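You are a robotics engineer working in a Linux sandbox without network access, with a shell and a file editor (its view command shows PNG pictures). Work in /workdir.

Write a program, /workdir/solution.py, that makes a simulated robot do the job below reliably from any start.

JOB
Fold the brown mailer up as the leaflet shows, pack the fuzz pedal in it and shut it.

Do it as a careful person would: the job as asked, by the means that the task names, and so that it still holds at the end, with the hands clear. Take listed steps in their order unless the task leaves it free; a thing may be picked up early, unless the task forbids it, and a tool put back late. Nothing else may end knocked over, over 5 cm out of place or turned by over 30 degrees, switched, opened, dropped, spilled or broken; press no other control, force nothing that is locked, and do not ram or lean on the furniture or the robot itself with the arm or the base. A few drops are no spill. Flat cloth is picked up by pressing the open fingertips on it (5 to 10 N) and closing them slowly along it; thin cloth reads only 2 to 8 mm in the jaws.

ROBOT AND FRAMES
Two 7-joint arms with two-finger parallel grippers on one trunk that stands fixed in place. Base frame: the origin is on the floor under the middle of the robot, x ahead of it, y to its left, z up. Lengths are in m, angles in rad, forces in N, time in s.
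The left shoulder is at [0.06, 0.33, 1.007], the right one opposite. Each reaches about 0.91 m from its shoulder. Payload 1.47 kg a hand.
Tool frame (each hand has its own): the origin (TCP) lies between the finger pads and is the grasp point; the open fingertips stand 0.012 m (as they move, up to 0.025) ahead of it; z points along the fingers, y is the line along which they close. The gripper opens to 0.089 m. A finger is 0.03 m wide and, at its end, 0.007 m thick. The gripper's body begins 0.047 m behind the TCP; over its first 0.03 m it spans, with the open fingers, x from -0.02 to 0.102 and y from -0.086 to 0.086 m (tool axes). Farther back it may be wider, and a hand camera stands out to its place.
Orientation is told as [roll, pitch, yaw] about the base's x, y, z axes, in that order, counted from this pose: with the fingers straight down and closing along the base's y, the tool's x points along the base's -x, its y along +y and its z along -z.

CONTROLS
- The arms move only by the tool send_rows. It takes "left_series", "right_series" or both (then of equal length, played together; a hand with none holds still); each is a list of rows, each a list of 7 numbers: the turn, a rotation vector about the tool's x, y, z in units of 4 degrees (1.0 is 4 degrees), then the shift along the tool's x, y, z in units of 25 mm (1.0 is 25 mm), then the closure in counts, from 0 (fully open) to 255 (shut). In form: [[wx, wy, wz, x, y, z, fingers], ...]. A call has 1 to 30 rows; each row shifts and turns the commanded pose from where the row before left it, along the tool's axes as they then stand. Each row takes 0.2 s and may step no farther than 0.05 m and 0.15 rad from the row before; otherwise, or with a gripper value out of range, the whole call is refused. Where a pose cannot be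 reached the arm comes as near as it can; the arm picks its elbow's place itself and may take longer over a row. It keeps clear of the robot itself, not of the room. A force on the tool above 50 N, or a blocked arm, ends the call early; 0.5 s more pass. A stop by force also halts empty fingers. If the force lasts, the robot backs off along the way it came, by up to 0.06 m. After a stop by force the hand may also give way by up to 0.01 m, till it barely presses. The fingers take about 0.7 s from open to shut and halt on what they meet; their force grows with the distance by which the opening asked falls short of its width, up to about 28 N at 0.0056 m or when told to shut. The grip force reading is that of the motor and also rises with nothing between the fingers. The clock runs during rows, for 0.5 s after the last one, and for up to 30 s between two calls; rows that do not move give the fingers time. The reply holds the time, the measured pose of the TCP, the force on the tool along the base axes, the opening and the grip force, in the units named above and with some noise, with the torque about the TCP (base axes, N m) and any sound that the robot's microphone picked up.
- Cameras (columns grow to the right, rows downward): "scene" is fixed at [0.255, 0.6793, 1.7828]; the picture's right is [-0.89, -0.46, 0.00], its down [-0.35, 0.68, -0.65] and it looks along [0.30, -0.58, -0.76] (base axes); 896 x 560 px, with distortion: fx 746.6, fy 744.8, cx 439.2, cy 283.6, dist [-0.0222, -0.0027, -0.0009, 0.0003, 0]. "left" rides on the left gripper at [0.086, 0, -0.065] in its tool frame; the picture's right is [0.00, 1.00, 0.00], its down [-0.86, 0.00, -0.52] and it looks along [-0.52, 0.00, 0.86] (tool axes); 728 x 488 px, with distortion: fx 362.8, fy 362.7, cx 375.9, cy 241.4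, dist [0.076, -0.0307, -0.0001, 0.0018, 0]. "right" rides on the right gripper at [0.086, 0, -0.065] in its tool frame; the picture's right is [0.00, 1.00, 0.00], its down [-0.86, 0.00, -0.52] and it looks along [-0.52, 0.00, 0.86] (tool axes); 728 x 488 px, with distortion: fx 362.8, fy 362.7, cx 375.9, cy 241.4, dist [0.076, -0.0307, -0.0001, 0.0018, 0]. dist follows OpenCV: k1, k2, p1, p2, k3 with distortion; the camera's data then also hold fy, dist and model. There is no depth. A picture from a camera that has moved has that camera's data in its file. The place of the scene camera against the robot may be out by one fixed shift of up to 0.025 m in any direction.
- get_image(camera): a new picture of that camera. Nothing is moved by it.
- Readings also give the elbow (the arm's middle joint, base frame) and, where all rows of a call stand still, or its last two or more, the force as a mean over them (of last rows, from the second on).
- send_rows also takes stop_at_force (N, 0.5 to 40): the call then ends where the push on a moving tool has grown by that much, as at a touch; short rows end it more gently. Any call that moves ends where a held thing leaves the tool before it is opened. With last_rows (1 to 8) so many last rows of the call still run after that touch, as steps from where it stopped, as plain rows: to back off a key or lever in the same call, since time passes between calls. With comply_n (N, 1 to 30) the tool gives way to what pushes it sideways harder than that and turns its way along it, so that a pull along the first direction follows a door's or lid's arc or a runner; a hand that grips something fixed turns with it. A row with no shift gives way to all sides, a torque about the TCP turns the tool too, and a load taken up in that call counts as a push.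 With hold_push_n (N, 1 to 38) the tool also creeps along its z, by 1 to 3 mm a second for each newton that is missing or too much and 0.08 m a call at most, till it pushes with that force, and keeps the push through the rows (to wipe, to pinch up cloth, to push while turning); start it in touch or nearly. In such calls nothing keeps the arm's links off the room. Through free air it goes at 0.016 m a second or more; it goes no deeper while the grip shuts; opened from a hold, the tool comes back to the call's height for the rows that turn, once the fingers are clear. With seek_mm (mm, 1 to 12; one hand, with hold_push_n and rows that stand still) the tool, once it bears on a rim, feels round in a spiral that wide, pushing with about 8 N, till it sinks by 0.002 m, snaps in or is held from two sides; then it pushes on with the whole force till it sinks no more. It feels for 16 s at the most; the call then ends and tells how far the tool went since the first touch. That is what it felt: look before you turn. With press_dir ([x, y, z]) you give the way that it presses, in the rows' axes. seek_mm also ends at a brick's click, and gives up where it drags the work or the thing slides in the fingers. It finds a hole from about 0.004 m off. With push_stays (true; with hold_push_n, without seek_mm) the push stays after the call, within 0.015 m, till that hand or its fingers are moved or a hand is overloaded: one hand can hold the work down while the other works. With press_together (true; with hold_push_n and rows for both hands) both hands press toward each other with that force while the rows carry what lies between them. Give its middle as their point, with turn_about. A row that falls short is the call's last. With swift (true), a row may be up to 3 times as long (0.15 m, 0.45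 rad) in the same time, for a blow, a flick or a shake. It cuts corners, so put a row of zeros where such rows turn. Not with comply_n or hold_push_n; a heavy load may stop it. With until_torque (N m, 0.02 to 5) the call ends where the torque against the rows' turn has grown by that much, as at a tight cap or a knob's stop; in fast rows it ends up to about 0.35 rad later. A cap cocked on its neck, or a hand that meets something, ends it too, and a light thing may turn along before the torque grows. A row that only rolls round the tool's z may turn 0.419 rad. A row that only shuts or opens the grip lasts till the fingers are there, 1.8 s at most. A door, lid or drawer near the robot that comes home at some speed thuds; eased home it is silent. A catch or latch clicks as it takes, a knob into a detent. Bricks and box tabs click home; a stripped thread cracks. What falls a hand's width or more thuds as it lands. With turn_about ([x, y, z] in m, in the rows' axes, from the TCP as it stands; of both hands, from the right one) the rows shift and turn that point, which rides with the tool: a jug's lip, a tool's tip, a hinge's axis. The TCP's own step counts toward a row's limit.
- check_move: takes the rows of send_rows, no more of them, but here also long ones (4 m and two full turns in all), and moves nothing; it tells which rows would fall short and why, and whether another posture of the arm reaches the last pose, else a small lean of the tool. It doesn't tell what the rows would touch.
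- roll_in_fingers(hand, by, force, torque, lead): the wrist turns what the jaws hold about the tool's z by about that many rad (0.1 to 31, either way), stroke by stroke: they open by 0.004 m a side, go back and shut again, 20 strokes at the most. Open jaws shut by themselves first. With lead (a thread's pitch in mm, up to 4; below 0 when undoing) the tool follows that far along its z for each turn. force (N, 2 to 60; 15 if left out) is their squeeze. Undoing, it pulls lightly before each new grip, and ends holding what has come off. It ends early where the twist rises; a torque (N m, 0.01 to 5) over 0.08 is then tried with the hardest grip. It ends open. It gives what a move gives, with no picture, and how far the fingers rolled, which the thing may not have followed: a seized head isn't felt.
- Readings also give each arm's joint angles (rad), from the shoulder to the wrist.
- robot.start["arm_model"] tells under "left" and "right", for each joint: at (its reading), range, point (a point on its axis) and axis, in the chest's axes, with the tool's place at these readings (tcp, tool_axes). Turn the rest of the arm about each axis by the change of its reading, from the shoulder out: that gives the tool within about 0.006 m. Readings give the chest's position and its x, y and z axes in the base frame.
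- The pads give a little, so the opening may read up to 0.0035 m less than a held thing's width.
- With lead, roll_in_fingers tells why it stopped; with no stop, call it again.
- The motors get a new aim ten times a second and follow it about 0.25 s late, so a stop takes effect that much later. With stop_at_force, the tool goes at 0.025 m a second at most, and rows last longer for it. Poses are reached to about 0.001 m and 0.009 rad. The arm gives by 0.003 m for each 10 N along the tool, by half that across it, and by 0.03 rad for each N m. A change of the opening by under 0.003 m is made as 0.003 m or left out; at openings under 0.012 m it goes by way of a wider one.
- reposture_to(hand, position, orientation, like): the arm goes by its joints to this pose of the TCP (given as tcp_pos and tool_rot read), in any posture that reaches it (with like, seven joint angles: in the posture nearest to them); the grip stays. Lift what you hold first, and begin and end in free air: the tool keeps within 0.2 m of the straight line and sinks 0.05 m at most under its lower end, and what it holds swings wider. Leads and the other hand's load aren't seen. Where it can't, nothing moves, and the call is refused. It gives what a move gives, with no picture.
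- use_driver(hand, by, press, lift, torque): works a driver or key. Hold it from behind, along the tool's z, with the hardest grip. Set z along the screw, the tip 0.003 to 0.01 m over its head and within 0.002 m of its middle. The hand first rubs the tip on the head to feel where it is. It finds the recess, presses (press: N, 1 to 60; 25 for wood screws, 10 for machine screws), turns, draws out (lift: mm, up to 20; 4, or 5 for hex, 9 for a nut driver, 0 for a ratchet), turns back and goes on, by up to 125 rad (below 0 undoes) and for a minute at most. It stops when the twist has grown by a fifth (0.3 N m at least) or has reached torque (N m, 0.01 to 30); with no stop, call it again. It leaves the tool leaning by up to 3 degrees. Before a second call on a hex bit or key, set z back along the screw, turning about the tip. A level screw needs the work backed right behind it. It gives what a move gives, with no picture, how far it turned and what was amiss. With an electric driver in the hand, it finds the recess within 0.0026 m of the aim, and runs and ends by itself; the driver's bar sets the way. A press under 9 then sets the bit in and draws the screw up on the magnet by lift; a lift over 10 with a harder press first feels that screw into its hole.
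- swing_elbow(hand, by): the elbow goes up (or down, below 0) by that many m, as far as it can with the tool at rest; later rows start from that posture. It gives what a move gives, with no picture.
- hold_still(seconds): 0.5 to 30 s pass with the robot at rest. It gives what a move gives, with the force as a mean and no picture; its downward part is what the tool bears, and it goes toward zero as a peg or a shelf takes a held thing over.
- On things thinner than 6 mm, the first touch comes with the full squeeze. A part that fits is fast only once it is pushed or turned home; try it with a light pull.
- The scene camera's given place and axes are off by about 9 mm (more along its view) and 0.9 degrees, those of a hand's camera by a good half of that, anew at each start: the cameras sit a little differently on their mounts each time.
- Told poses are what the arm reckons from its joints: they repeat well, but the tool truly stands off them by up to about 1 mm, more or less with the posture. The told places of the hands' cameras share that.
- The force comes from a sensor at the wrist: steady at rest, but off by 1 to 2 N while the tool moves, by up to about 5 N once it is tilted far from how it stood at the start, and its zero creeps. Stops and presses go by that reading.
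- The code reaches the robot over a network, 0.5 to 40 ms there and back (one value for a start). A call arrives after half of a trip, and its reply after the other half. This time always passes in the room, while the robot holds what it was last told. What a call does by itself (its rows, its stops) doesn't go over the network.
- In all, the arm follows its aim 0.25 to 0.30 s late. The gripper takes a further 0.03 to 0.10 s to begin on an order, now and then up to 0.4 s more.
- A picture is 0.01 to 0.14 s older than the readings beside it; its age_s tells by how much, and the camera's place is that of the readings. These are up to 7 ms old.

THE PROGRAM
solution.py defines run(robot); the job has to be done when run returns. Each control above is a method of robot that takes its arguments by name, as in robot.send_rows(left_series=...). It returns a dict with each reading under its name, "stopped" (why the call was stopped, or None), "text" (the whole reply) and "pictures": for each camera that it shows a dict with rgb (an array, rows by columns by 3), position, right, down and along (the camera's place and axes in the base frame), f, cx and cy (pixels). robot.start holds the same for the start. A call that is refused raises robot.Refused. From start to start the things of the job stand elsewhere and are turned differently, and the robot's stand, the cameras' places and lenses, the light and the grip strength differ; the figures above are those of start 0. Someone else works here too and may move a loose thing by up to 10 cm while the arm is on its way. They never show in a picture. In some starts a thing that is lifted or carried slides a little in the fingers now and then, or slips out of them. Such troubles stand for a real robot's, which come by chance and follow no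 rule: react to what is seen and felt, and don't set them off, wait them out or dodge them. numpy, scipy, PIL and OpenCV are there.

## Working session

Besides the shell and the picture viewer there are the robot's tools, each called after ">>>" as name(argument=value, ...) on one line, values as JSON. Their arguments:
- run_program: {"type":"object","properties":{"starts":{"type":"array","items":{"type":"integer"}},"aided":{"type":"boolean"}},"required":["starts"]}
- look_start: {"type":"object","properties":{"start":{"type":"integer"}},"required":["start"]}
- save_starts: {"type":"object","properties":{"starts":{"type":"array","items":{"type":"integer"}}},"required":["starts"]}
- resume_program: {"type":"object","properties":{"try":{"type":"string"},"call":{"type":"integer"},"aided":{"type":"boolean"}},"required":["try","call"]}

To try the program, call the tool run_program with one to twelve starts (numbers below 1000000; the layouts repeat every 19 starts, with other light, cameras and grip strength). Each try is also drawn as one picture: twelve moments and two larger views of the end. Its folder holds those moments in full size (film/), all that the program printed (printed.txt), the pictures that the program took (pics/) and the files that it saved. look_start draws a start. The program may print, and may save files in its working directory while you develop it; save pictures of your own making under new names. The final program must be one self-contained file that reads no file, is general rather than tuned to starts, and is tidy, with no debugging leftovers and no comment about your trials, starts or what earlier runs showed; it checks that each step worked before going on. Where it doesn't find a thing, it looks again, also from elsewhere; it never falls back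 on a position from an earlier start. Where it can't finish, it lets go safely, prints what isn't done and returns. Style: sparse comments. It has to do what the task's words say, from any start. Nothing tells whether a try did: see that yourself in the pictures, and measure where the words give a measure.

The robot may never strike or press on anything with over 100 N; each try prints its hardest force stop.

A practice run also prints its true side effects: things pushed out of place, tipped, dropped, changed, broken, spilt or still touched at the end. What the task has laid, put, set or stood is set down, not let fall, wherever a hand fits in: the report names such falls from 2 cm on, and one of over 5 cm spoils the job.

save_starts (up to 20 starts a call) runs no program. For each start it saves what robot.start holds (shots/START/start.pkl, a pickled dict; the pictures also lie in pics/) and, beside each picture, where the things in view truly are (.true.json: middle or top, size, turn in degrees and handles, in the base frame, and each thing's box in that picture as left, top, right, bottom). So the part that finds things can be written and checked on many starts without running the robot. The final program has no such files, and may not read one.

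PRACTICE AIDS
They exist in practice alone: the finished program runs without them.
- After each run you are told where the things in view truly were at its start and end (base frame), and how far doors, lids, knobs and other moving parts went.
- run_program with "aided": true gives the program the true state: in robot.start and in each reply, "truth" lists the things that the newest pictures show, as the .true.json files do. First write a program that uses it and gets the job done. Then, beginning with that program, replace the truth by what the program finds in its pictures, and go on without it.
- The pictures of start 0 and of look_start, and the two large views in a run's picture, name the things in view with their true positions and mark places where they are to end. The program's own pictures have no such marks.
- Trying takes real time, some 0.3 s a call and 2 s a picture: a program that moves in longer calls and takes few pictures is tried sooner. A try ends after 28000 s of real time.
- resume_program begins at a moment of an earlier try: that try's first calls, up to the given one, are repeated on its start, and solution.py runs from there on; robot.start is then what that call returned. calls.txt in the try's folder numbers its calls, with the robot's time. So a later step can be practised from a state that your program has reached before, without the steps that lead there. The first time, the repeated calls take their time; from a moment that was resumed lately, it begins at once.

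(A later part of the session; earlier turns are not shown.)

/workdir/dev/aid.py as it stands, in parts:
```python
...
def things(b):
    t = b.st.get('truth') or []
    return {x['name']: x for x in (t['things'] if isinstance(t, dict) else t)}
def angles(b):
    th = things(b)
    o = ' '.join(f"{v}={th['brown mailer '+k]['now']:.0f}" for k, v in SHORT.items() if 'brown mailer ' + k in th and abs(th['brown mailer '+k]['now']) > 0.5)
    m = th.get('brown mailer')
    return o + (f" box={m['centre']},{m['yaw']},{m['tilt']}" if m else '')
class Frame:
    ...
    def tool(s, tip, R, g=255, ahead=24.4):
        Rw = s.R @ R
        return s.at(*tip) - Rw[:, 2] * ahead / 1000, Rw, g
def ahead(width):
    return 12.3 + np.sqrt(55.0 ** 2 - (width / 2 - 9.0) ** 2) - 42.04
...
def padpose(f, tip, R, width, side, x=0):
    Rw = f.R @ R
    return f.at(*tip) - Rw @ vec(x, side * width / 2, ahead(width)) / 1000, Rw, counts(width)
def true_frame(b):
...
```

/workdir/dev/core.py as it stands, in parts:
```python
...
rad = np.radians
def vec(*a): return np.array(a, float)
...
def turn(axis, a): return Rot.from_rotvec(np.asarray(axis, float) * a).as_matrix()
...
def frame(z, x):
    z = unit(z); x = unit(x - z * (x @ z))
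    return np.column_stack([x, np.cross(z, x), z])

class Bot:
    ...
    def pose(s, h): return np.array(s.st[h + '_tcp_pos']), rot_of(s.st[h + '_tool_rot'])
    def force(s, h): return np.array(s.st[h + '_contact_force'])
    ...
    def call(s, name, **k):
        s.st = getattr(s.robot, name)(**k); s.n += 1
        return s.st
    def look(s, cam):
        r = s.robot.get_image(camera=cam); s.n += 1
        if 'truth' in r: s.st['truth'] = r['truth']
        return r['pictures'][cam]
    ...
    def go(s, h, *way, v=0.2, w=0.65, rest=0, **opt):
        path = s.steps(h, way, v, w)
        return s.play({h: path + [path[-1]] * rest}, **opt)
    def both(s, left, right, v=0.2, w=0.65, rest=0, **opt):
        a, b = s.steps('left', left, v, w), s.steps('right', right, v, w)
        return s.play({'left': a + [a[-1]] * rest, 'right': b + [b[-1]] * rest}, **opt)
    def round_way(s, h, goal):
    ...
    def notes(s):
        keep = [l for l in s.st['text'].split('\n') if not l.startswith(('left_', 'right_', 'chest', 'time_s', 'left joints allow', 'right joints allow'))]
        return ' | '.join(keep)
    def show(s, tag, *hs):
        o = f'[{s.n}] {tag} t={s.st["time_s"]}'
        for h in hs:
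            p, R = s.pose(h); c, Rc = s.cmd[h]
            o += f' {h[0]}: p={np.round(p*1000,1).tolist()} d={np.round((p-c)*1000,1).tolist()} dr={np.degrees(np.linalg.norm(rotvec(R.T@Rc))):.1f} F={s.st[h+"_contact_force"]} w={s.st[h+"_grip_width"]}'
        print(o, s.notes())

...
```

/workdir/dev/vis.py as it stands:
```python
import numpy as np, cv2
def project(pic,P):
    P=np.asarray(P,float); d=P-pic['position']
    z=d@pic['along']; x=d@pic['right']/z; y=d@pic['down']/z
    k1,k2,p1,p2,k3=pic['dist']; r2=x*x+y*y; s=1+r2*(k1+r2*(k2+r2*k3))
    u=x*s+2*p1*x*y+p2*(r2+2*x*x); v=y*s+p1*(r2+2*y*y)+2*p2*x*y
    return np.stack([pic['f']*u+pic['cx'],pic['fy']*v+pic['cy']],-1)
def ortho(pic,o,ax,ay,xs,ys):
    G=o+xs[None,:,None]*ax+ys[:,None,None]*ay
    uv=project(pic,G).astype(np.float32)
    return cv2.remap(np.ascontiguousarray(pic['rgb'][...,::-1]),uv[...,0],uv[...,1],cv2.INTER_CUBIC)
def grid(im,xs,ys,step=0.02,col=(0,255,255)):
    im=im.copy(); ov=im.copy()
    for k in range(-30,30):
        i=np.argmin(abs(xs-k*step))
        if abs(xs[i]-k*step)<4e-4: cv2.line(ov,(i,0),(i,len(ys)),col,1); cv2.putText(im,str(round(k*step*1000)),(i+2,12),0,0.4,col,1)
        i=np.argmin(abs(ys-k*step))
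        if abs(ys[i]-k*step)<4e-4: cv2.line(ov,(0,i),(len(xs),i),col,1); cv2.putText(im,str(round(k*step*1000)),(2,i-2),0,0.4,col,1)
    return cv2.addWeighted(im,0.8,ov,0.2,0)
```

>>> resume_program(try="012_start0", call=5, aided=true)

```text
start 0: the program ran to its end; ended at 48 s after 28 calls; force stops 0; side effects: pedal mailer is still touched; picture: runs/013_start0/film.png
truly, at the start (base frame, m): brown mailer middle [0.492, -0.023, 0.732], turned -104.0 degrees; fuzz pedal middle [0.633, -0.2, 0.745], turned -163.0 degrees; brown mailer inside top [0.496, -0.024, 0.733], turned -104.0 degrees; brown mailer left front ear middle [0.447, 0.083, 0.732], turned to -0.0 degrees (shut 90.0, open 0.0); brown mailer left outer wall middle [0.518, 0.077, 0.732], turned to -0.0 degrees (shut 90.0, open 0.0); brown mailer left wall top middle [0.525, 0.107, 0.732], turned to -0.0 degrees (shut 90.0, open 0.0); brown mailer left inner wall middle [0.533, 0.136, 0.732], turned to 0.0 degrees (shut 90.0, open 0.0); brown mailer front wall middle [0.423, -0.005, 0.732], turned to -0.0 degrees (shut 90.0, open 0.0); brown mailer left back ear middle [0.583, 0.048, 0.732], turned to 0.0 degrees (shut 90.0, open 0.0); black piano key middle [0.447, 0.286, 0.744], turned -88.0 degrees; brown mailer back wall middle [0.562, -0.041, 0.732], turned to -0.1 degrees (shut 90.0, open 0.0); brown mailer right inner wall middle [0.452, -0.182, 0.732], turned to 0.0 degrees (shut 90.0, open 0.0); brown mailer right wall top middle [0.459, -0.153, 0.732], turned to -0.0 degrees (shut 90.0, open 0.0); brown mailer right front ear middle [0.402, -0.094, 0.732], turned to -0.0 degrees (shut 90.0, open 0.0); brown mailer left lid wing middle [0.65, 0.024, 0.732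], turned to -0.0 degrees (shut 90.0, open 0.0); brown mailer right outer wall middle [0.467, -0.123, 0.732], turned to -0.0 degrees (shut 90.0, open 0.0)
truly, at the end (base frame, m): brown mailer middle [0.499, -0.025, 0.731], turned -102.0 degrees; fuzz pedal middle [0.633, -0.2, 0.745], turned -163.0 degrees; brown mailer inside top [0.503, -0.026, 0.733], turned -102.0 degrees; brown mailer back wall middle [0.569, -0.041, 0.732], turned to 0.2 degrees (shut 90.0, open 0.0); brown mailer front wall middle [0.429, -0.01, 0.731], turned to -0.0 degrees (shut 90.0, open 0.0); brown mailer right front ear middle [0.411, -0.1, 0.731], turned to 0.0 degrees (shut 90.0, open 0.0); brown mailer right outer wall middle [0.477, -0.127, 0.732], turned to 0.1 degrees (shut 90.0, open 0.0); brown mailer right back ear middle [0.547, -0.129, 0.732], turned to 0.1 degrees (shut 90.0, open 0.0); brown mailer left outer wall middle [0.521, 0.076, 0.732], turned to 0.4 degrees (shut 90.0, open 0.0); brown mailer left back ear middle [0.586, 0.049, 0.732], turned to 0.0 degrees (shut 90.0, open 0.0); brown mailer lid middle [0.637, -0.056, 0.732], turned to -0.1 degrees (shut 90.0, open 0.0); brown mailer left front ear middle [0.45, 0.079, 0.731], turned to 0.0 degrees (shut 90.0, open 0.0); brown mailer right wall top middle [0.47, -0.157, 0.732], turned to -0.0 degrees (shut 90.0, open 0.0); brown mailer left wall top middle [0.527, 0.106, 0.732], turned to -0.0 degrees (shut 90.0, open 0.0); brown mailer right lid wing middle [0.619, -0.138, 0.732], turned to 0.0 degrees (shut 90.0, open 0.0); brown mailer left lid wing middle [0.654, 0.027, 0.732], turned to -0.0 degrees (shut 90.0, open 0.0)
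truly, parts that move: brown mailer left front ear turns from 90 (shut) to 0 (open) degrees: -0 at the start, -0 to -0 on the way, 0 at the end; brown mailer left outer wall turns from 90 (shut) to 0 (open) degrees: -0 at the start, -0 to 0.4 on the way, 0.4 at the end; brown mailer left wall top turns from 90 (shut) to 0 (open) degrees: -0 at the start, -0 to -0 on the way, -0 at the end; brown mailer left inner wall turns from 90 (shut) to 0 (open) degrees: 0 at the start, 0 to 0 on the way, 0 at the end; brown mailer front wall turns from 90 (shut) to 0 (open) degrees: -0 at the start, -0 to 0.7 on the way, -0 at the end; brown mailer left back ear turns from 90 (shut) to 0 (open) degrees: 0 at the start, 0 to 0 on the way, 0 at the end; brown mailer back wall turns from 90 (shut) to 0 (open) degrees: -0.1 at the start, -0.1 to 0.2 on the way, 0.2 at the end; brown mailer right inner wall turns from 90 (shut) to 0 (open) degrees: 0 at the start, 0 to 0 on the way, 0 at the end
[2] press t=15.4 l: p=[511.8, -31.6, 754.4] d=[0.7, -0.8, 6.3] dr=0.7 F=[-4.1, 2.2, 11.9] w=0.0 
5 down [-0.8 -1.   2.3] [  29.7 -102.1    0.6]  box=[0.493, -0.023, 0.731],-104.0,0 
6 tilt 5 over 2.5 sp 0.06 [-0.3 -2.4  3.8] [ 30.5 -98.    0.4]  box=[0.493, -0.023, 0.731],-104.0,0 
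7   up [ 0.1  0.1 -0.3] [ 30.9 -88.5  25.5] F=1 box=[0.494, -0.024, 0.731],-104.0,0 
8   off [ 0.1  0.3 -0.1] [  30.3 -114.3   29.5] F=1 box=[0.494, -0.024, 0.731],-104.0,0 
10 down [0.9 0.  2.6] [  30.4 -101.9    0.6] F=1 box=[0.494, -0.024, 0.731],-104.0,0 
11 tilt 5 over 5 sp 0.06 [ 0.1 -5.4  3.5] [ 29.9 -98.    0.5] F=1 box=[0.495, -0.024, 0.731],-104.0,0 
12   up [-0.1  0.5  0. ] [ 30.5 -87.1  24.8]  box=[0.496, -0.024, 0.731],-104.0,0 
13   off [0.1 0.1 0. ] [  30.6 -113.3   29.8]  box=[0.496, -0.024, 0.731],-104.0,0 
15 down [-0.6 -0.6  1.3] [  30.7 -102.4    1.1]  box=[0.496, -0.024, 0.731],-104.0,0 
16 tilt 12 over 2.5 sp 0.06 [ 0.8 -3.5  3.6] [ 30.2 -98.3   1. ]  box=[0.496, -0.024, 0.731],-104.0,0 
17   up [ 0.1  0.2 -0.4] [ 30.7 -89.   27.2]  box=[0.496, -0.024, 0.731],-103.0,0 
18   off [ 0.1  0.3 -0.2] [  30.5 -114.    29.7]  box=[0.496, -0.024, 0.731],-103.0,0 
20 down [-0.1  0.5  1.9] [  29.9 -101.7    1.2]  box=[0.496, -0.024, 0.731],-103.0,0 
21 tilt 12 over 5 sp 0.06 [ 1.3 -5.7  4.7] [ 30.1 -98.3   1. ]  box=[0.496, -0.024, 0.731],-103.0,0 
22   up [ 0.2 -0.1 -0.5] [ 31.  -86.4  25.5]  box=[0.497, -0.025, 0.731],-103.0,0 
23   off [ 0.2  0.3 -0.2] [  30.7 -113.7   29. ]  box=[0.497, -0.025, 0.731],-103.0,0 
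25 down [ 0.3 -1.6  2.7] [  29.9 -102.9    2.3]  box=[0.497, -0.025, 0.731],-103.0,0 
26 tilt 25 over 4 sp 0.06 [ 1.4 -4.9  3.7] [ 30.2 -97.6   2.4]  box=[0.497, -0.025, 0.731],-103.0,0 
27   up [ 0.4  0.1 -0.5] [ 30.6 -87.7  27.2]  box=[0.499, -0.025, 0.731],-102.0,0 
28   off [ 0.2  0.4 -0.3] [  30.4 -113.7   29.1]  box=[0.499, -0.025, 0.731],-102.0,0
```

```bash
cd /workdir; cat > dev/e2.py <<'EOF'
def run(robot):
    b=Bot(robot); b.look('scene'); f=true_frame(b)
    def log(t):
        print(b.n,t,np.round(f.R.T@b.force('right'),1),angles(b),b.notes())
    RL=frame(-Z,-X)
    b.both(b.round_way('left',f.tool((0,0,60),RL)),b.round_way('right',(vec(0.35,-0.35,0.95),f.R@frame(-Z,X))))
    b.go('left',f.tool((0,0,10),RL)); b.go('left',f.tool((0,0,-1),RL),v=0.02,rest=2); b.show('press','left')
    g=Frame((0.40,-0.023,0.73),rad(-90))
    b.go('left',g.tool((0,0,-1),RL),v=0.05,w=0.2,rest=2); b.show('drag '+angles(b),'left')
    b.go('left',g.tool((0,0,30),RL))
    b.look('scene'); f=true_frame(b)
    RL=turn(Y,rad(-40))@frame(-Z,Y)
    b.go('left',*b.round_way('left',f.tool((-40,25,20),RL)))
    b.go('left',f.tool((-40,25,-3),RL),v=0.02,rest=2); b.show('press','left')
    f=true_frame(b)
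    R=turn(X,rad(55))@frame(-Z,X)
    b.go('right',f.tool((35,-140,60),R),f.tool((35,-125,-15),R),f.tool((35,-88,-15),R),rest=2); log('under'); print(b.st['right_joint angles'])
    b.look('scene')
    def T(a,r=42): return f.tool((35,-44-r*np.cos(rad(a))-3*np.sin(rad(a)),1.5+r*np.sin(rad(a))-5*np.cos(rad(a))),R)
    for a in (10,25,45,65,90,110,130):
        b.go('right',*[T(x) for x in range(-10,a+1,5)],v=0.08,rest=4); log(f'push {a}')
        b.go('right',*[T(x) for x in range(a,-16,-10)],v=0.1,rest=3); log('off')
    for i in range(3):
        b.call('hold_still',seconds=8); log('later')
    b.look('scene')
EOF
cat dev/core.py dev/kin.py dev/aid.py dev/e2.py > solution.py
```

```text
(no output)
```

>>> resume_program(try="004_start0", call=1, aided=true)

```text
start 0: the program ran to its end; ended at 64 s after 30 calls; force stops 0; side effects: pedal mailer is still touched; picture: runs/014_start0/film.png
truly, at the start (base frame, m): brown mailer middle [0.492, -0.023, 0.732], turned -104.0 degrees; fuzz pedal middle [0.633, -0.2, 0.745], turned -163.0 degrees; brown mailer inside top [0.496, -0.024, 0.733], turned -104.0 degrees; brown mailer left front ear middle [0.447, 0.083, 0.732], turned to -0.0 degrees (shut 90.0, open 0.0); brown mailer left outer wall middle [0.518, 0.077, 0.732], turned to -0.0 degrees (shut 90.0, open 0.0); brown mailer left wall top middle [0.525, 0.107, 0.732], turned to -0.0 degrees (shut 90.0, open 0.0); brown mailer left inner wall middle [0.533, 0.136, 0.732], turned to 0.0 degrees (shut 90.0, open 0.0); brown mailer front wall middle [0.423, -0.005, 0.732], turned to -0.0 degrees (shut 90.0, open 0.0); brown mailer left back ear middle [0.583, 0.048, 0.732], turned to 0.0 degrees (shut 90.0, open 0.0); black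 piano key middle [0.447, 0.286, 0.744], turned -88.0 degrees; brown mailer back wall middle [0.562, -0.041, 0.732], turned to -0.1 degrees (shut 90.0, open 0.0); brown mailer right inner wall middle [0.452, -0.182, 0.732], turned to 0.0 degrees (shut 90.0, open 0.0); brown mailer right wall top middle [0.459, -0.153, 0.732], turned to -0.0 degrees (shut 90.0, open 0.0); brown mailer right front ear middle [0.402, -0.094, 0.732], turned to -0.0 degrees (shut 90.0, open 0.0); brown mailer left lid wing middle [0.65, 0.024, 0.732], turned to -0.0 degrees (shut 90.0, open 0.0); brown mailer right outer wall middle [0.467, -0.123, 0.732], turned to -0.0 degrees (shut 90.0, open 0.0)
truly, at the end (base frame, m): brown mailer middle [0.438, -0.026, 0.731], turned -98.0 degrees; fuzz pedal middle [0.633, -0.2, 0.745], turned -163.0 degrees; brown mailer inside top [0.442, -0.027, 0.733], turned -98.0 degrees; brown mailer left outer wall middle [0.452, 0.077, 0.732], turned to 0.0 degrees (shut 90.0, open 0.0); brown mailer left back ear middle [0.52, 0.055, 0.732], turned to 0.1 degrees (shut 90.0, open 0.0); brown mailer back wall middle [0.509, -0.036, 0.731], turned to 0.0 degrees (shut 90.0, open 0.0); brown mailer left wall top middle [0.457, 0.107, 0.732], turned to -0.0 degrees (shut 90.0, open 0.0); brown mailer left front ear middle [0.382, 0.074, 0.732], turned to 0.0 degrees (shut 90.0, open 0.0); brown mailer left inner wall middle [0.461, 0.137, 0.732], turned to -0.0 degrees (shut 90.0, open 0.0); brown mailer front wall middle [0.368, -0.016, 0.732], turned to 0.1 degrees (shut 90.0, open 0.0); brown mailer left lid wing middle [0.59, 0.038, 0.732], turned to 0.0 degrees (shut 90.0, open 0.0); brown mailer lid middle [0.579, -0.045, 0.732], turned to -0.0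 degrees (shut 90.0, open 0.0); brown mailer right front ear middle [0.357, -0.107, 0.732], turned to 0.0 degrees (shut 90.0, open 0.0); brown mailer right back ear middle [0.495, -0.126, 0.732], turned to 0.2 degrees (shut 90.0, open 0.0); brown mailer right outer wall middle [0.424, -0.129, 0.732], turned to 0.1 degrees (shut 90.0, open 0.0); brown mailer right wall top middle [0.42, -0.159, 0.732], turned to -0.0 degrees (shut 90.0, open 0.0)
truly, parts that move: brown mailer left front ear turns from 90 (shut) to 0 (open) degrees: -0 at the start, -0 to -0 on the way, 0 at the end; brown mailer left outer wall turns from 90 (shut) to 0 (open) degrees: -0 at the start, -0 to -0 on the way, 0 at the end; brown mailer left wall top turns from 90 (shut) to 0 (open) degrees: -0 at the start, -0 to -0 on the way, -0 at the end; brown mailer left inner wall turns from 90 (shut) to 0 (open) degrees: 0 at the start, 0 to 0 on the way, -0 at the end; brown mailer front wall turns from 90 (shut) to 0 (open) degrees: -0 at the start, -0 to 0.1 on the way, 0.1 at the end; brown mailer left back ear turns from 90 (shut) to 0 (open) degrees: 0 at the start, 0 to 0.1 on the way, 0.1 at the end; brown mailer back wall turns from 90 (shut) to 0 (open) degrees: -0.1 at the start, -0.1 to 0 on the way, 0 at the end; brown mailer right inner wall turns from 90 (shut) to 0 (open) degrees: 0 at the start, 0 to 0 on the way, 0 at the end
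he arm would meet the robot's body; short by 0.015 m and 0.035 rad)
16 off [ 0.4  0.2 -0.5]  box=[0.438, -0.026, 0.731],-98.0,0 right hand out of reach, approached as far as the arm can: row 1 (row 1: the arm would meet the robot's body; short by 0.018 m and 0.035 rad)
17 push 45 [ 0.4  0.1 -0.4]  box=[0.438, -0.026, 0.731],-98.0,0 right hand out of reach, approached as far as the arm can: row 1 (row 1: the arm would meet the robot's body; short by 0.015 m and 0.035 rad)
18 off [ 0.3  0.2 -0.4]  box=[0.438, -0.026, 0.731],-98.0,0 right hand out of reach, approached as far as the arm can: row 1 (row 1: the arm would meet the robot's body; short by 0.02 m and 0.052 rad)
19 push 65 [ 0.4  0.3 -0.3]  box=[0.438, -0.026, 0.731],-98.0,0 right hand out of reach, approached as far as the arm can: row 1 (row 1: the arm would meet the robot's body; short by 0.015 m and 0.035 rad)
20 off [ 0.4  0.2 -0.4]  box=[0.438, -0.026, 0.731],-98.0,0 right hand out of reach, approached as far as the arm can: row 1 (row 1: the arm would meet the robot's body; short by 0.019 m and 0.052 rad)
21 push 90 [ 0.5  0.2 -0.4]  box=[0.438, -0.026, 0.731],-98.0,0 right hand out of reach, approached as far as the arm can: row 1 (row 1: the arm would meet the robot's body; short by 0.015 m and 0.035 rad)
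22 off [ 0.4  0.3 -0.2]  box=[0.438, -0.026, 0.731],-98.0,0 right hand out of reach, approached as far as the arm can: row 1 (row 1: the arm would meet the robot's body; short by 0.019 m and 0.052 rad)
23 push 110 [ 0.4  0.3 -0.4]  box=[0.438, -0.026, 0.731],-98.0,0 right hand out of reach, approached as far as the arm can: row 1 (row 1: the arm would meet the robot's body; short by 0.015 m and 0.035 rad)
24 off [ 0.4  0.4 -0.4]  box=[0.438, -0.026, 0.731],-98.0,0 right hand out of reach, approached as far as the arm can: row 1 (row 1: the arm would meet the robot's body; short by 0.018 m and 0.035 rad)
25 push 130 [ 0.3  0.2 -0.5]  box=[0.438, -0.026, 0.731],-98.0,0 right hand out of reach, approached as far as the arm can: row 1 (row 1: the arm would meet the robot's body; short by 0.015 m and 0.035 rad)
26 off [ 0.2  0.  -0.3]  box=[0.438, -0.026, 0.731],-98.0,0 right hand out of reach, approached as far as the arm can: row 1 (row 1: the arm would meet the robot's body; short by 0.019 m and 0.035 rad)
27 later [ 0.6  0.2 -0.4]  box=[0.438, -0.026, 0.731],-98.0,0 
28 later [ 0.4  0.3 -0.4]  box=[0.438, -0.026, 0.731],-98.0,0 
29 later [ 0.4  0.4 -0.4]  box=[0.438, -0.026, 0.731],-98.0,0
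```

```bash
cd /workdir; head -8 runs/014_start0/printed.txt | cut -c1-330; ls runs/014_start0/pics
```

```text
[5] press t=14.3 l: p=[492.9, -24.5, 756.6] d=[0.6, -1.3, 3.2] dr=0.1 F=[-1.7, 1.0, 4.7] w=0.0 
[6] drag  box=[0.438, -0.025, 0.731],-98.0,0 t=17.3 l: p=[401.4, -24.2, 756.8] d=[1.4, -1.2, 3.4] dr=0.3 F=[2.8, 0.1, 6.7] w=0.0 
[10] press t=24.7 l: p=[469.9, 26.1, 754.0] d=[0.9, -1.3, 8.3] dr=0.5 F=[-3.9, 4.7, 17.4] w=0.0 
11 under [ 0.6  0.2 -0.6]  box=[0.438, -0.026, 0.731],-98.0,0 right hand out of reach, approached as far as the arm can: row 6 (row 6: the arm would meet the robot's body; short by 0.01 m and 0.035 rad)
[0.339, -0.696, 0.668, 3.077, -0.367, 0.368, 3.021]
13 push 10 [ 0.4  0.2 -0.4]  box=[0.438, -0.026, 0.731],-98.0,0 right hand out of reach, approached as far as the arm can: row 1 (row 1: the arm would meet the robot's body; short by 0.015 m and 0.035 rad)
14 off [ 0.4  0.3 -0.5]  box=[0.438, -0.026, 0.731],-98.0,0 right hand out of reach, approached as far as the arm can: row 1 (row 1: the arm would meet the robot's body; short by 0.019 m and 0.035 rad)
15 push 25 [ 0.4  0.1 -0.6]  box=[0.438, -0.026, 0.731],-98.0,0 right hand out of reach, approached as far as the arm can: row 1 (row 1: the arm would meet the robot's body; short by 0.015 m and 0.035 rad)
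002_scene.json
002_scene.png
011_scene.json
011_scene.png
016_scene.json
016_scene.png
039_scene.json
039_scene.png
```

View /workdir/runs/014_start0/film/11_64s.png

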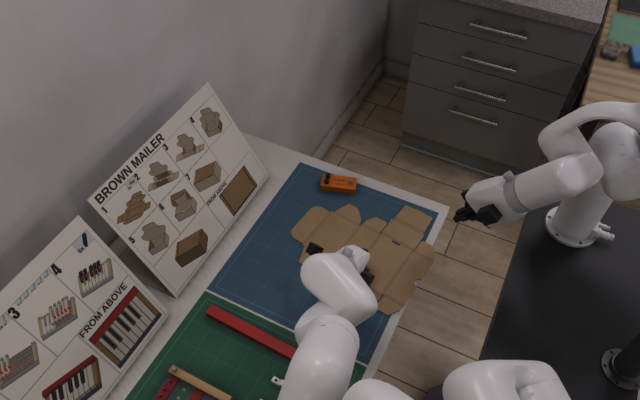

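View /workdir/shots/15/pics/000_scene.png

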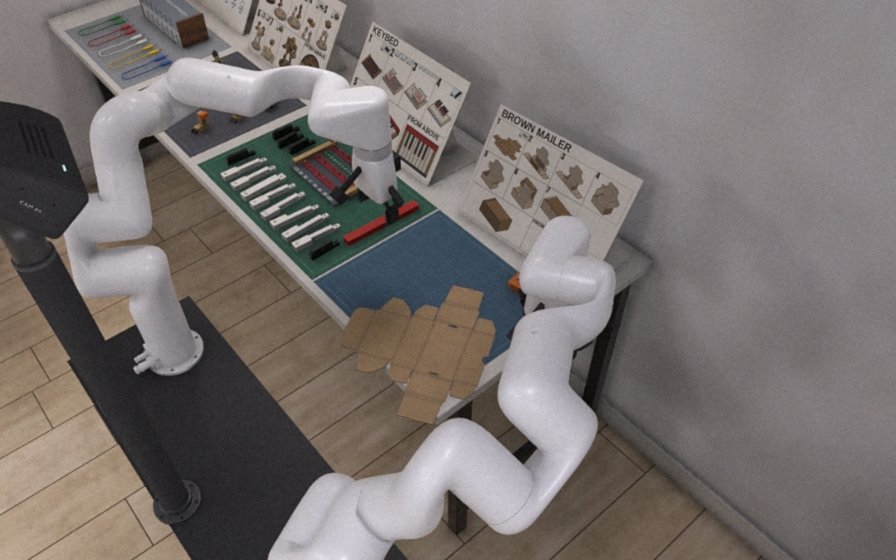

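```bash
cd /workdir; cat > dev/e2.py <<'EOF'
def run(robot):
    b=Bot(robot); b.look('scene'); f=true_frame(b)
    R0=frame(-Z,X)
    side=1 if R0[1,1]<0 else -1
    RL=turn(Y,rad(-30))@frame(-Z,Y)
    F0=np.zeros(3)
    def log(t):
        p,R=b.pose('right'); w=b.st['right_grip_width']*1000
        print(b.n,t,np.round(f.R.T@b.force('right')-F0,1),np.round(f.R.T@(p+R@vec(0,side*w/2,ahead(w))/1000-f.o)*1000,1)[1:],angles(b).split('box')[0],b.notes())
    def P(v,z,tilt=8,w=70): return padpose(f,(30,v,z),turn(X,rad(tilt))@R0,w,side)
    b.go('left',f.tool((15,20,-12),RL),v=0.02,rest=2); b.show('press','left')
    f=true_frame(b)
    b.go('right',P(-106,30),P(-104,4),v=0.15,rest=4); F0=f.R.T@b.force('right')
    b.go('right',P(-103,0.5),v=0.03,rest=2); log('down')
    r=55.5
    for i in range(8):
        r-=2
        b.go('right',P(-44-r,0.5),v=0.01,rest=2); log(f'r {r}')
        if (f.R.T@b.force('right'))[1]<-11: break
    for a in (2,4,7,10,14,18,23,28,35,42,50,60):
        b.go('right',P(-44-r*np.cos(rad(a)),0.5+min(55,r+5)*np.sin(rad(a))),v=0.015,rest=3); log(f'arc {a}')
    b.go('right',P(-115,50),rest=2); log('  off')
EOF
cat dev/core.py dev/kin.py dev/aid.py dev/e2.py > solution.py
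```

```text
(no output)
```

>>> resume_program(try="012_start0", call=5, aided=true)

```text
start 0: the program ran to its end; ended at 48 s after 24 calls; force stops 0; side effects: pedal mailer is still touched; picture: runs/015_start0/film.png
truly, at the start (base frame, m): brown mailer middle [0.492, -0.023, 0.732], turned -104.0 degrees; fuzz pedal middle [0.633, -0.2, 0.745], turned -163.0 degrees; brown mailer inside top [0.496, -0.024, 0.733], turned -104.0 degrees; brown mailer left front ear middle [0.447, 0.083, 0.732], turned to -0.0 degrees (shut 90.0, open 0.0); brown mailer left outer wall middle [0.518, 0.077, 0.732], turned to -0.0 degrees (shut 90.0, open 0.0); brown mailer left wall top middle [0.525, 0.107, 0.732], turned to -0.0 degrees (shut 90.0, open 0.0); brown mailer left inner wall middle [0.533, 0.136, 0.732], turned to 0.0 degrees (shut 90.0, open 0.0); brown mailer front wall middle [0.423, -0.005, 0.732], turned to -0.0 degrees (shut 90.0, open 0.0); brown mailer left back ear middle [0.583, 0.048, 0.732], turned to 0.0 degrees (shut 90.0, open 0.0); black piano key middle [0.447, 0.286, 0.744], turned -88.0 degrees; brown mailer back wall middle [0.562, -0.041, 0.732], turned to -0.1 degrees (shut 90.0, open 0.0); brown mailer right inner wall middle [0.452, -0.182, 0.732], turned to 0.0 degrees (shut 90.0, open 0.0); brown mailer right wall top middle [0.459, -0.153, 0.732], turned to -0.0 degrees (shut 90.0, open 0.0); brown mailer right front ear middle [0.402, -0.094, 0.732], turned to -0.0 degrees (shut 90.0, open 0.0); brown mailer left lid wing middle [0.65, 0.024, 0.732], turned to -0.0 degrees (shut 90.0, open 0.0); brown mailer right outer wall middle [0.467, -0.123, 0.732], turned to -0.0 degrees (shut 90.0, open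 0.0)
truly, at the end (base frame, m): brown mailer middle [0.5, -0.025, 0.731], turned -104.0 degrees; fuzz pedal middle [0.633, -0.2, 0.745], turned -163.0 degrees; brown mailer inside top [0.504, -0.026, 0.733], turned -104.0 degrees; brown mailer back wall middle [0.57, -0.042, 0.732], turned to 0.0 degrees (shut 90.0, open 0.0); brown mailer front wall middle [0.433, -0.009, 0.741], turned to 21.2 degrees (shut 90.0, open 0.0); brown mailer right front ear middle [0.412, -0.098, 0.741], turned to 0.0 degrees (shut 90.0, open 0.0); brown mailer right back ear middle [0.546, -0.13, 0.732], turned to 0.0 degrees (shut 90.0, open 0.0); brown mailer right outer wall middle [0.476, -0.126, 0.732], turned to 0.0 degrees (shut 90.0, open 0.0); brown mailer left back ear middle [0.59, 0.047, 0.732], turned to 0.0 degrees (shut 90.0, open 0.0); brown mailer left outer wall middle [0.525, 0.075, 0.732], turned to 0.0 degrees (shut 90.0, open 0.0); brown mailer lid middle [0.638, -0.059, 0.732], turned to -0.0 degrees (shut 90.0, open 0.0); brown mailer left front ear middle [0.456, 0.08, 0.741], turned to 0.0 degrees (shut 90.0, open 0.0); brown mailer right wall top middle [0.468, -0.156, 0.732], turned to -0.0 degrees (shut 90.0, open 0.0); brown mailer left wall top middle [0.532, 0.105, 0.732], turned to -0.0 degrees (shut 90.0, open 0.0); brown mailer right lid wing middle [0.617, -0.14, 0.732], turned to -0.0 degrees (shut 90.0, open 0.0); brown mailer left lid wing middle [0.657, 0.023, 0.732], turned to -0.0 degrees (shut 90.0, open 0.0)
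truly, parts that move: brown mailer left front ear turns from 90 (shut) to 0 (open) degrees: -0 at the start, -0 to -0 on the way, 0 at the end; brown mailer left outer wall turns from 90 (shut) to 0 (open) degrees: -0 at the start, -0 to -0 on the way, 0 at the end; brown mailer left wall top turns from 90 (shut) to 0 (open) degrees: -0 at the start, -0 to -0 on the way, -0 at the end; brown mailer left inner wall turns from 90 (shut) to 0 (open) degrees: 0 at the start, 0 to 0 on the way, 0 at the end; brown mailer front wall turns from 90 (shut) to 0 (open) degrees: -0 at the start, -0 to 49.9 on the way, 21.2 at the end; brown mailer left back ear turns from 90 (shut) to 0 (open) degrees: 0 at the start, 0 to 0 on the way, 0 at the end; brown mailer back wall turns from 90 (shut) to 0 (open) degrees: -0.1 at the start, -0.1 to 0.1 on the way, 0 at the end; brown mailer right inner wall turns from 90 (shut) to 0 (open) degrees: 0 at the start, 0 to 0 on the way, 0 at the end
[2] press t=15.8 l: p=[512.9, -32.3, 753.8] d=[1.8, -1.5, 14.7] dr=0.9 F=[-7.7, 3.9, 25.5] w=0.0 
4 down [ 1.2 -0.4  2.6] [-101.7    0.9]   
5 r 53.5 [ 0.6 -2.8  2.7] [-98.2   0.8]   
6 r 51.5 [ 0.8 -5.6  3.5] [-97.7   0.9]   
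7 r 49.5 [ 0.9 -6.2  2.9] [-96.9   0.9]   
8 r 47.5 [ 1.4 -8.1  4.7] [-95.8   0.8]   
9 r 45.5 [ 1.3 -9.3  3.4] [-94.9   0.8]   
10 r 43.5 [  2.6 -10.6   4.2] [-93.8   0.7]   
11 r 41.5 [  1.6 -12.    4.5] [-93.2   0.8]   
12 arc 2 [  1.2 -12.    2.9] [-92.5   0.8]   
13 arc 4 [  0.4 -10.3  -0.2] [-92.2   1.7] F=1  
14 arc 7 [  0.9 -10.6  -0.4] [-91.9   3.3] F=2  
15 arc 10 [  0.6 -10.9  -0.5] [-91.5   5.5] F=5  
16 arc 14 [  0.3 -10.5  -0.8] [-91.    8.9] F=8  
17 arc 18 [  0.3 -10.4  -1.2] [-90.4  11.3] F=11  
18 arc 23 [ -0.4 -10.3  -0.8] [-89.1  16.2] F=16  
19 arc 28 [  0.7 -10.5  -0.1] [-87.8  19.5] F=20  
20 arc 35 [  1.  -10.5   1. ] [-85.2  25. ] F=26  
21 arc 42 [  1.7 -10.4   2.3] [-81.9  30.8] F=33  
22 arc 50 [  3.3 -11.1   4.8] [-77.8  35.7] F=40  
23 arc 60 [  3.2 -11.3   7.5] [-71.2  42.7] F=50  
24   off [ 0.1 -0.1  0.1] [-113.5   49.1] F=21
```

```bash
cd /workdir; cat > dev/e2.py <<'EOF'
def run(robot):
    b=Bot(robot); b.look('scene'); f=true_frame(b)
    RL=turn(Y,rad(-30))@frame(-Z,Y)
    p,R=b.cmd['left']; b.go('left',(p-0.008*Z,R),v=0.02)
    R=turn(X,rad(45))@frame(-Z,X)
    b.go('right',f.tool((50,-125,40),R),rest=4); F0=f.R.T@b.force('right')
    def log(t):
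        F=f.R.T@b.force('right')-F0; a=rad(things(b)['brown mailer front wall']['now'])
        print(b.n,t,np.round(F,1),'Fn %.1f'%(-F[1]*np.sin(a)-F[2]*np.cos(a)),angles(b),b.notes())
    def T(a,r=45): return f.tool((50,-44-r*np.cos(rad(a))-3*np.sin(rad(a)),max(6,1.5+r*np.sin(rad(a))-3*np.cos(rad(a)))),R)
    b.go('right',f.tool((50,-115,6),R),rest=2)
    lo=10
    for a in (50,70,90,110,125,140):
        b.go('right',*[T(x) for x in range(lo,a+1,5)],v=0.08,rest=3); log(f'push {a}')
        if a==125:
            b.call('hold_still',seconds=10); log('held')
        b.go('right',*[T(x) for x in range(a,lo-1,-10)],v=0.1,rest=2); log('off')
    for i in range(3):
        b.call('hold_still',seconds=15); log('later')
    b.look('scene')
EOF
cat dev/core.py dev/kin.py dev/aid.py dev/e2.py > solution.py
```

```text
(no output)
```

>>> resume_program(try="015_start0", call=24, aided=true)

```text
start 0: the program ran to its end; ended at 150 s after 21 calls; force stops 0; side effects: pedal mailer is still touched; pedal mailer front is still touched; picture: runs/016_start0/film.png
truly, at the start (base frame, m): brown mailer middle [0.492, -0.023, 0.732], turned -104.0 degrees; fuzz pedal middle [0.633, -0.2, 0.745], turned -163.0 degrees; brown mailer inside top [0.496, -0.024, 0.733], turned -104.0 degrees; brown mailer left front ear middle [0.447, 0.083, 0.732], turned to -0.0 degrees (shut 90.0, open 0.0); brown mailer left outer wall middle [0.518, 0.077, 0.732], turned to -0.0 degrees (shut 90.0, open 0.0); brown mailer left wall top middle [0.525, 0.107, 0.732], turned to -0.0 degrees (shut 90.0, open 0.0); brown mailer left inner wall middle [0.533, 0.136, 0.732], turned to 0.0 degrees (shut 90.0, open 0.0); brown mailer front wall middle [0.423,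 -0.005, 0.732], turned to -0.0 degrees (shut 90.0, open 0.0); brown mailer left back ear middle [0.583, 0.048, 0.732], turned to 0.0 degrees (shut 90.0, open 0.0); black piano key middle [0.447, 0.286, 0.744], turned -88.0 degrees; brown mailer back wall middle [0.562, -0.041, 0.732], turned to -0.1 degrees (shut 90.0, open 0.0); brown mailer right inner wall middle [0.452, -0.182, 0.732], turned to 0.0 degrees (shut 90.0, open 0.0); brown mailer right wall top middle [0.459, -0.153, 0.732], turned to -0.0 degrees (shut 90.0, open 0.0); brown mailer right front ear middle [0.402, -0.094, 0.732], turned to -0.0 degrees (shut 90.0, open 0.0); brown mailer left lid wing middle [0.65, 0.024, 0.732], turned to -0.0 degrees (shut 90.0, open 0.0); brown mailer right outer wall middle [0.467, -0.123, 0.732], turned to -0.0 degrees (shut 90.0, open 0.0)
truly, at the end (base frame, m): brown mailer middle [0.504, -0.027, 0.731], turned -104.0 degrees; fuzz pedal middle [0.633, -0.2, 0.745], turned -163.0 degrees; brown mailer inside top [0.508, -0.028, 0.733], turned -104.0 degrees; brown mailer right front ear middle [0.415, -0.099, 0.732], turned to 0.0 degrees (shut 90.0, open 0.0); brown mailer back wall middle [0.574, -0.043, 0.732], turned to 0.1 degrees (shut 90.0, open 0.0); brown mailer front wall middle [0.435, -0.01, 0.732], turned to 1.0 degrees (shut 90.0, open 0.0); brown mailer right back ear middle [0.55, -0.132, 0.732], turned to 0.1 degrees (shut 90.0, open 0.0); brown mailer right outer wall middle [0.48, -0.127, 0.732], turned to 0.1 degrees (shut 90.0, open 0.0); brown mailer left back ear middle [0.593, 0.046, 0.732], turned to 0.1 degrees (shut 90.0, open 0.0); brown mailer left outer wall middle [0.528, 0.074, 0.732], turned to 0.1 degrees (shut 90.0, open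 0.0); brown mailer lid middle [0.641, -0.06, 0.732], turned to -0.0 degrees (shut 90.0, open 0.0); brown mailer left front ear middle [0.457, 0.078, 0.732], turned to -0.0 degrees (shut 90.0, open 0.0); brown mailer right wall top middle [0.472, -0.157, 0.732], turned to -0.0 degrees (shut 90.0, open 0.0); brown mailer left wall top middle [0.535, 0.104, 0.732], turned to -0.0 degrees (shut 90.0, open 0.0); brown mailer right lid wing middle [0.621, -0.141, 0.732], turned to -0.0 degrees (shut 90.0, open 0.0); brown mailer left lid wing middle [0.661, 0.022, 0.732], turned to -0.0 degrees (shut 90.0, open 0.0)
truly, parts that move: brown mailer left front ear turns from 90 (shut) to 0 (open) degrees: -0 at the start, -0 to -0 on the way, -0 at the end; brown mailer left outer wall turns from 90 (shut) to 0 (open) degrees: -0 at the start, -0 to 0.1 on the way, 0.1 at the end; brown mailer left wall top turns from 90 (shut) to 0 (open) degrees: -0 at the start, -0 to -0 on the way, -0 at the end; brown mailer left inner wall turns from 90 (shut) to 0 (open) degrees: 0 at the start, 0 to 0 on the way, 0 at the end; brown mailer front wall turns from 90 (shut) to 0 (open) degrees: -0 at the start, -0 to 20.3 on the way, 1 at the end; brown mailer left back ear turns from 90 (shut) to 0 (open) degrees: 0 at the start, 0 to 0.1 on the way, 0.1 at the end; brown mailer back wall turns from 90 (shut) to 0 (open) degrees: -0.1 at the start, -0.1 to 0.2 on the way, 0.1 at the end; brown mailer right inner wall turns from 90 (shut) to 0 (open) degrees: 0 at the start, 0 to 0 on the way, -0 at the end
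5 push 50 [ 0.1 -0.4  0. ] Fn 0.0 F=4 box=[0.504, -0.027, 0.731],-104.0,0 
6 off [0.3 0.5 0.9] Fn -0.9 F=3 box=[0.504, -0.027, 0.731],-104.0,0 
7 push 70 [0. 0. 0.] Fn -0.0 F=4 box=[0.504, -0.027, 0.731],-104.0,0 
8 off [0.1 0.5 1.2] Fn -1.2 F=3 box=[0.504, -0.027, 0.731],-104.0,0 
9 push 90 [0.1 0.  0.3] Fn -0.3 F=4 box=[0.504, -0.027, 0.731],-104.0,0 
10 off [-0.6 -1.2  0.7] Fn -0.6 F=3 box=[0.504, -0.027, 0.731],-104.0,0 
11 push 110 [0.2 0.  0. ] Fn -0.0 F=4 box=[0.504, -0.027, 0.731],-104.0,0 
12 off [-0.6 -0.1  1.5] Fn -1.5 F=2 box=[0.504, -0.027, 0.731],-104.0,0 
13 push 125 [-0.1  0.1  0.1] Fn -0.1 F=4 box=[0.504, -0.027, 0.731],-104.0,0 
14 held [ 0.2  0.  -0.2] Fn 0.2 F=4 box=[0.504, -0.027, 0.731],-104.0,0 
15 off [ 0.2  0.1 -0.2] Fn 0.2 F=4 box=[0.504, -0.027, 0.731],-104.0,0 
16 push 140 [ 0.2 -0.   0.2] Fn -0.2 F=4 box=[0.504, -0.027, 0.731],-104.0,0 
17 off [0.4 0.5 1. ] Fn -1.0 F=1 box=[0.504, -0.027, 0.731],-104.0,0 
18 later [0.4 0.1 1. ] Fn -1.0 F=1 box=[0.504, -0.027, 0.731],-104.0,0 
19 later [ 0.3 -0.1  1.1] Fn -1.1 F=1 box=[0.504, -0.027, 0.731],-104.0,0 
20 later [ 0.3 -0.1  1. ] Fn -1.0 F=1 box=[0.504, -0.027, 0.731],-104.0,0
```

```bash
cd /workdir; head -5 runs/016_start0/printed.txt | cut -c1-300; cat runs/016_start0/calls.txt | sed -n 22,40p; ls runs/016_start0/pics runs/016_start0/film
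```

```text
5 push 50 [ 0.1 -0.4  0. ] Fn 0.0 F=4 box=[0.504, -0.027, 0.731],-104.0,0 
6 off [0.3 0.5 0.9] Fn -0.9 F=3 box=[0.504, -0.027, 0.731],-104.0,0 
7 push 70 [0. 0. 0.] Fn -0.0 F=4 box=[0.504, -0.027, 0.731],-104.0,0 
8 off [0.1 0.5 1.2] Fn -1.2 F=3 box=[0.504, -0.027, 0.731],-104.0,0 
9 push 90 [0.1 0.  0.3] Fn -0.3 F=4 box=[0.504, -0.027, 0.731],-104.0,0 
22 37.3 s send_rows
23 38.9 s send_rows
24 40.5 s send_rows
25 40.5 s get_image
26 41.5 s send_rows
27 44.2 s send_rows
28 45.4 s send_rows
29 48.5 s send_rows
30 50.5 s send_rows
31 54.2 s send_rows
32 56.8 s send_rows
33 61.3 s send_rows
34 64.9 s send_rows
35 70.2 s send_rows
36 73.4 s send_rows
37 79.3 s send_rows
38 89.9 s hold_still
39 93.2 s send_rows
40 99.8 s send_rows
runs/016_start0/film:
00_0s.png
01_16s.png
02_22s.png
03_33s.png
04_40s.png
05_54s.png
06_61s.png
07_79s.png
08_100s.png
09_135s.png
10_150s.png
11_150s.png

runs/016_start0/pics:
032_scene.json
032_scene.png
062_scene.json
062_scene.png
```

```bash
cd /workdir; python3 - <<'EOF'
s=open('dev/e2.py').read()
s=s.replace("""    RL=turn(Y,rad(-30))@frame(-Z,Y)
""","""    for i in range(3):
        b.call('hold_still',seconds=3); print(angles(b))
""")
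s=s.replace("""    b.go('right',f.tool((50,-115,6),R),rest=2)
""","""    log('a')
    b.go('right',f.tool((50,-115,5),R),rest=2); log('b')
    for v in (-100,-94,-88,-82):
        b.go('right',f.tool((50,v,5),R),v=0.03,rest=2); log(f'v {v}')
    if things(b)['brown mailer front wall']['now']<15: return
""").replace("lo=10","lo=20").replace("seconds=15","seconds=10")
open('dev/e2.py','w').write(s)
EOF
cat dev/core.py dev/kin.py dev/aid.py dev/e2.py > solution.py
```

```text
(no output)
```

>>> resume_program(try="015_start0", call=24, aided=true)

```text
start 0: the program ran to its end; ended at 61 s after 11 calls; force stops 0; side effects: pedal mailer is still touched; pedal mailer front is still touched; picture: runs/017_start0/film.png
truly, at the start (base frame, m): brown mailer middle [0.492, -0.023, 0.732], turned -104.0 degrees; fuzz pedal middle [0.633, -0.2, 0.745], turned -163.0 degrees; brown mailer inside top [0.496, -0.024, 0.733], turned -104.0 degrees; brown mailer left front ear middle [0.447, 0.083, 0.732], turned to -0.0 degrees (shut 90.0, open 0.0); brown mailer left outer wall middle [0.518, 0.077, 0.732], turned to -0.0 degrees (shut 90.0, open 0.0); brown mailer left wall top middle [0.525, 0.107, 0.732], turned to -0.0 degrees (shut 90.0, open 0.0); brown mailer left inner wall middle [0.533, 0.136, 0.732], turned to 0.0 degrees (shut 90.0, open 0.0); brown mailer front wall middle [0.423, -0.005, 0.732], turned to -0.0 degrees (shut 90.0, open 0.0); brown mailer left back ear middle [0.583, 0.048, 0.732], turned to 0.0 degrees (shut 90.0, open 0.0); black piano key middle [0.447, 0.286, 0.744], turned -88.0 degrees; brown mailer back wall middle [0.562, -0.041, 0.732], turned to -0.1 degrees (shut 90.0, open 0.0); brown mailer right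 inner wall middle [0.452, -0.182, 0.732], turned to 0.0 degrees (shut 90.0, open 0.0); brown mailer right wall top middle [0.459, -0.153, 0.732], turned to -0.0 degrees (shut 90.0, open 0.0); brown mailer right front ear middle [0.402, -0.094, 0.732], turned to -0.0 degrees (shut 90.0, open 0.0); brown mailer left lid wing middle [0.65, 0.024, 0.732], turned to -0.0 degrees (shut 90.0, open 0.0); brown mailer right outer wall middle [0.467, -0.123, 0.732], turned to -0.0 degrees (shut 90.0, open 0.0)
truly, at the end (base frame, m): brown mailer middle [0.503, -0.026, 0.731], turned -103.0 degrees; fuzz pedal middle [0.633, -0.2, 0.745], turned -163.0 degrees; brown mailer inside top [0.507, -0.027, 0.733], turned -103.0 degrees; brown mailer right front ear middle [0.414, -0.099, 0.732], turned to 0.0 degrees (shut 90.0, open 0.0); brown mailer back wall middle [0.573, -0.043, 0.732], turned to 0.2 degrees (shut 90.0, open 0.0); brown mailer front wall middle [0.434, -0.01, 0.732], turned to 1.2 degrees (shut 90.0, open 0.0); brown mailer right back ear middle [0.55, -0.131, 0.732], turned to 0.1 degrees (shut 90.0, open 0.0); brown mailer right outer wall middle [0.48, -0.127, 0.732], turned to 0.5 degrees (shut 90.0, open 0.0); brown mailer left back ear middle [0.592, 0.047, 0.732], turned to 0.1 degrees (shut 90.0, open 0.0); brown mailer left outer wall middle [0.527, 0.074, 0.732], turned to 0.1 degrees (shut 90.0, open 0.0); brown mailer lid middle [0.641, -0.059, 0.732], turned to -0.0 degrees (shut 90.0, open 0.0); brown mailer right wall top middle [0.473, -0.157, 0.732], turned to -0.0 degrees (shut 90.0, open 0.0); brown mailer left front ear middle [0.456, 0.078, 0.732], turned to 0.0 degrees (shut 90.0, open 0.0); brown mailer left wall top middle [0.534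, 0.105, 0.732], turned to -0.0 degrees (shut 90.0, open 0.0); brown mailer right lid wing middle [0.621, -0.14, 0.732], turned to -0.0 degrees (shut 90.0, open 0.0); brown mailer left lid wing middle [0.66, 0.023, 0.732], turned to -0.0 degrees (shut 90.0, open 0.0)
truly, parts that move: brown mailer left front ear turns from 90 (shut) to 0 (open) degrees: -0 at the start, -0 to -0 on the way, 0 at the end; brown mailer left outer wall turns from 90 (shut) to 0 (open) degrees: -0 at the start, -0 to 0.1 on the way, 0.1 at the end; brown mailer left wall top turns from 90 (shut) to 0 (open) degrees: -0 at the start, -0 to -0 on the way, -0 at the end; brown mailer left inner wall turns from 90 (shut) to 0 (open) degrees: 0 at the start, 0 to 0 on the way, 0 at the end; brown mailer front wall turns from 90 (shut) to 0 (open) degrees: -0 at the start, -0 to 20.5 on the way, 1.2 at the end; brown mailer left back ear turns from 90 (shut) to 0 (open) degrees: 0 at the start, 0 to 0.1 on the way, 0.1 at the end; brown mailer back wall turns from 90 (shut) to 0 (open) degrees: -0.1 at the start, -0.1 to 0.2 on the way, 0.2 at the end; brown mailer right inner wall turns from 90 (shut) to 0 (open) degrees: 0 at the start, 0 to 0 on the way, 0 at the end
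F=20 box=[0.5, -0.025, 0.731],-104.0,0
F=20 box=[0.5, -0.025, 0.731],-104.0,0
F=20 box=[0.5, -0.025, 0.731],-104.0,0
6 a [0. 0. 0.] Fn -0.0 F=8 box=[0.503, -0.026, 0.731],-103.0,0 
7 b [-0.1 -0.3  0. ] Fn 0.0 F=8 box=[0.503, -0.026, 0.731],-103.0,0 
8 v -100 [ 0.1 -0.6  1.6] Fn -1.6 F=3 box=[0.503, -0.026, 0.731],-103.0,0 
9 v -94 [0.9 0.  1.8] Fn -1.8 F=2 box=[0.503, -0.026, 0.731],-103.0,0 
10 v -88 [-1.  -1.   1.9] Fn -1.9 F=2 box=[0.503, -0.026, 0.731],-103.0,0 
11 v -82 [0.3 0.8 1.9] Fn -1.9 F=1 box=[0.503, -0.026, 0.731],-103.0,0
```

```bash
cd /workdir
cat runs/017_start0/calls.txt | tail -11; ls runs/017_start0/film; python3 - <<'EOF'
import cv2,glob,numpy as np
fs=sorted(glob.glob('runs/017_start0/film/*.png'))[6:]
cv2.imwrite('dbg/f.png',np.vstack([np.hstack([cv2.resize(cv2.convertScaleAbs(cv2.imread(f)[170:350,280:500],alpha=1.5),None,fx=2,fy=2) for f in fs[i:i+3]]) for i in (0,3)]))
EOF
```

```text
25 40.5 s get_image
26 44.0 s hold_still
27 47.6 s hold_still
28 51.1 s hold_still
29 52.0 s send_rows
30 54.8 s send_rows
31 55.9 s send_rows
32 57.5 s send_rows
33 58.6 s send_rows
34 59.8 s send_rows
35 61.0 s send_rows
00_39s.png
01_39s.png
02_40s.png
03_40s.png
04_48s.png
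05_48s.png
06_55s.png
07_55s.png
08_60s.png
09_60s.png
10_61s.png
11_61s.png
```

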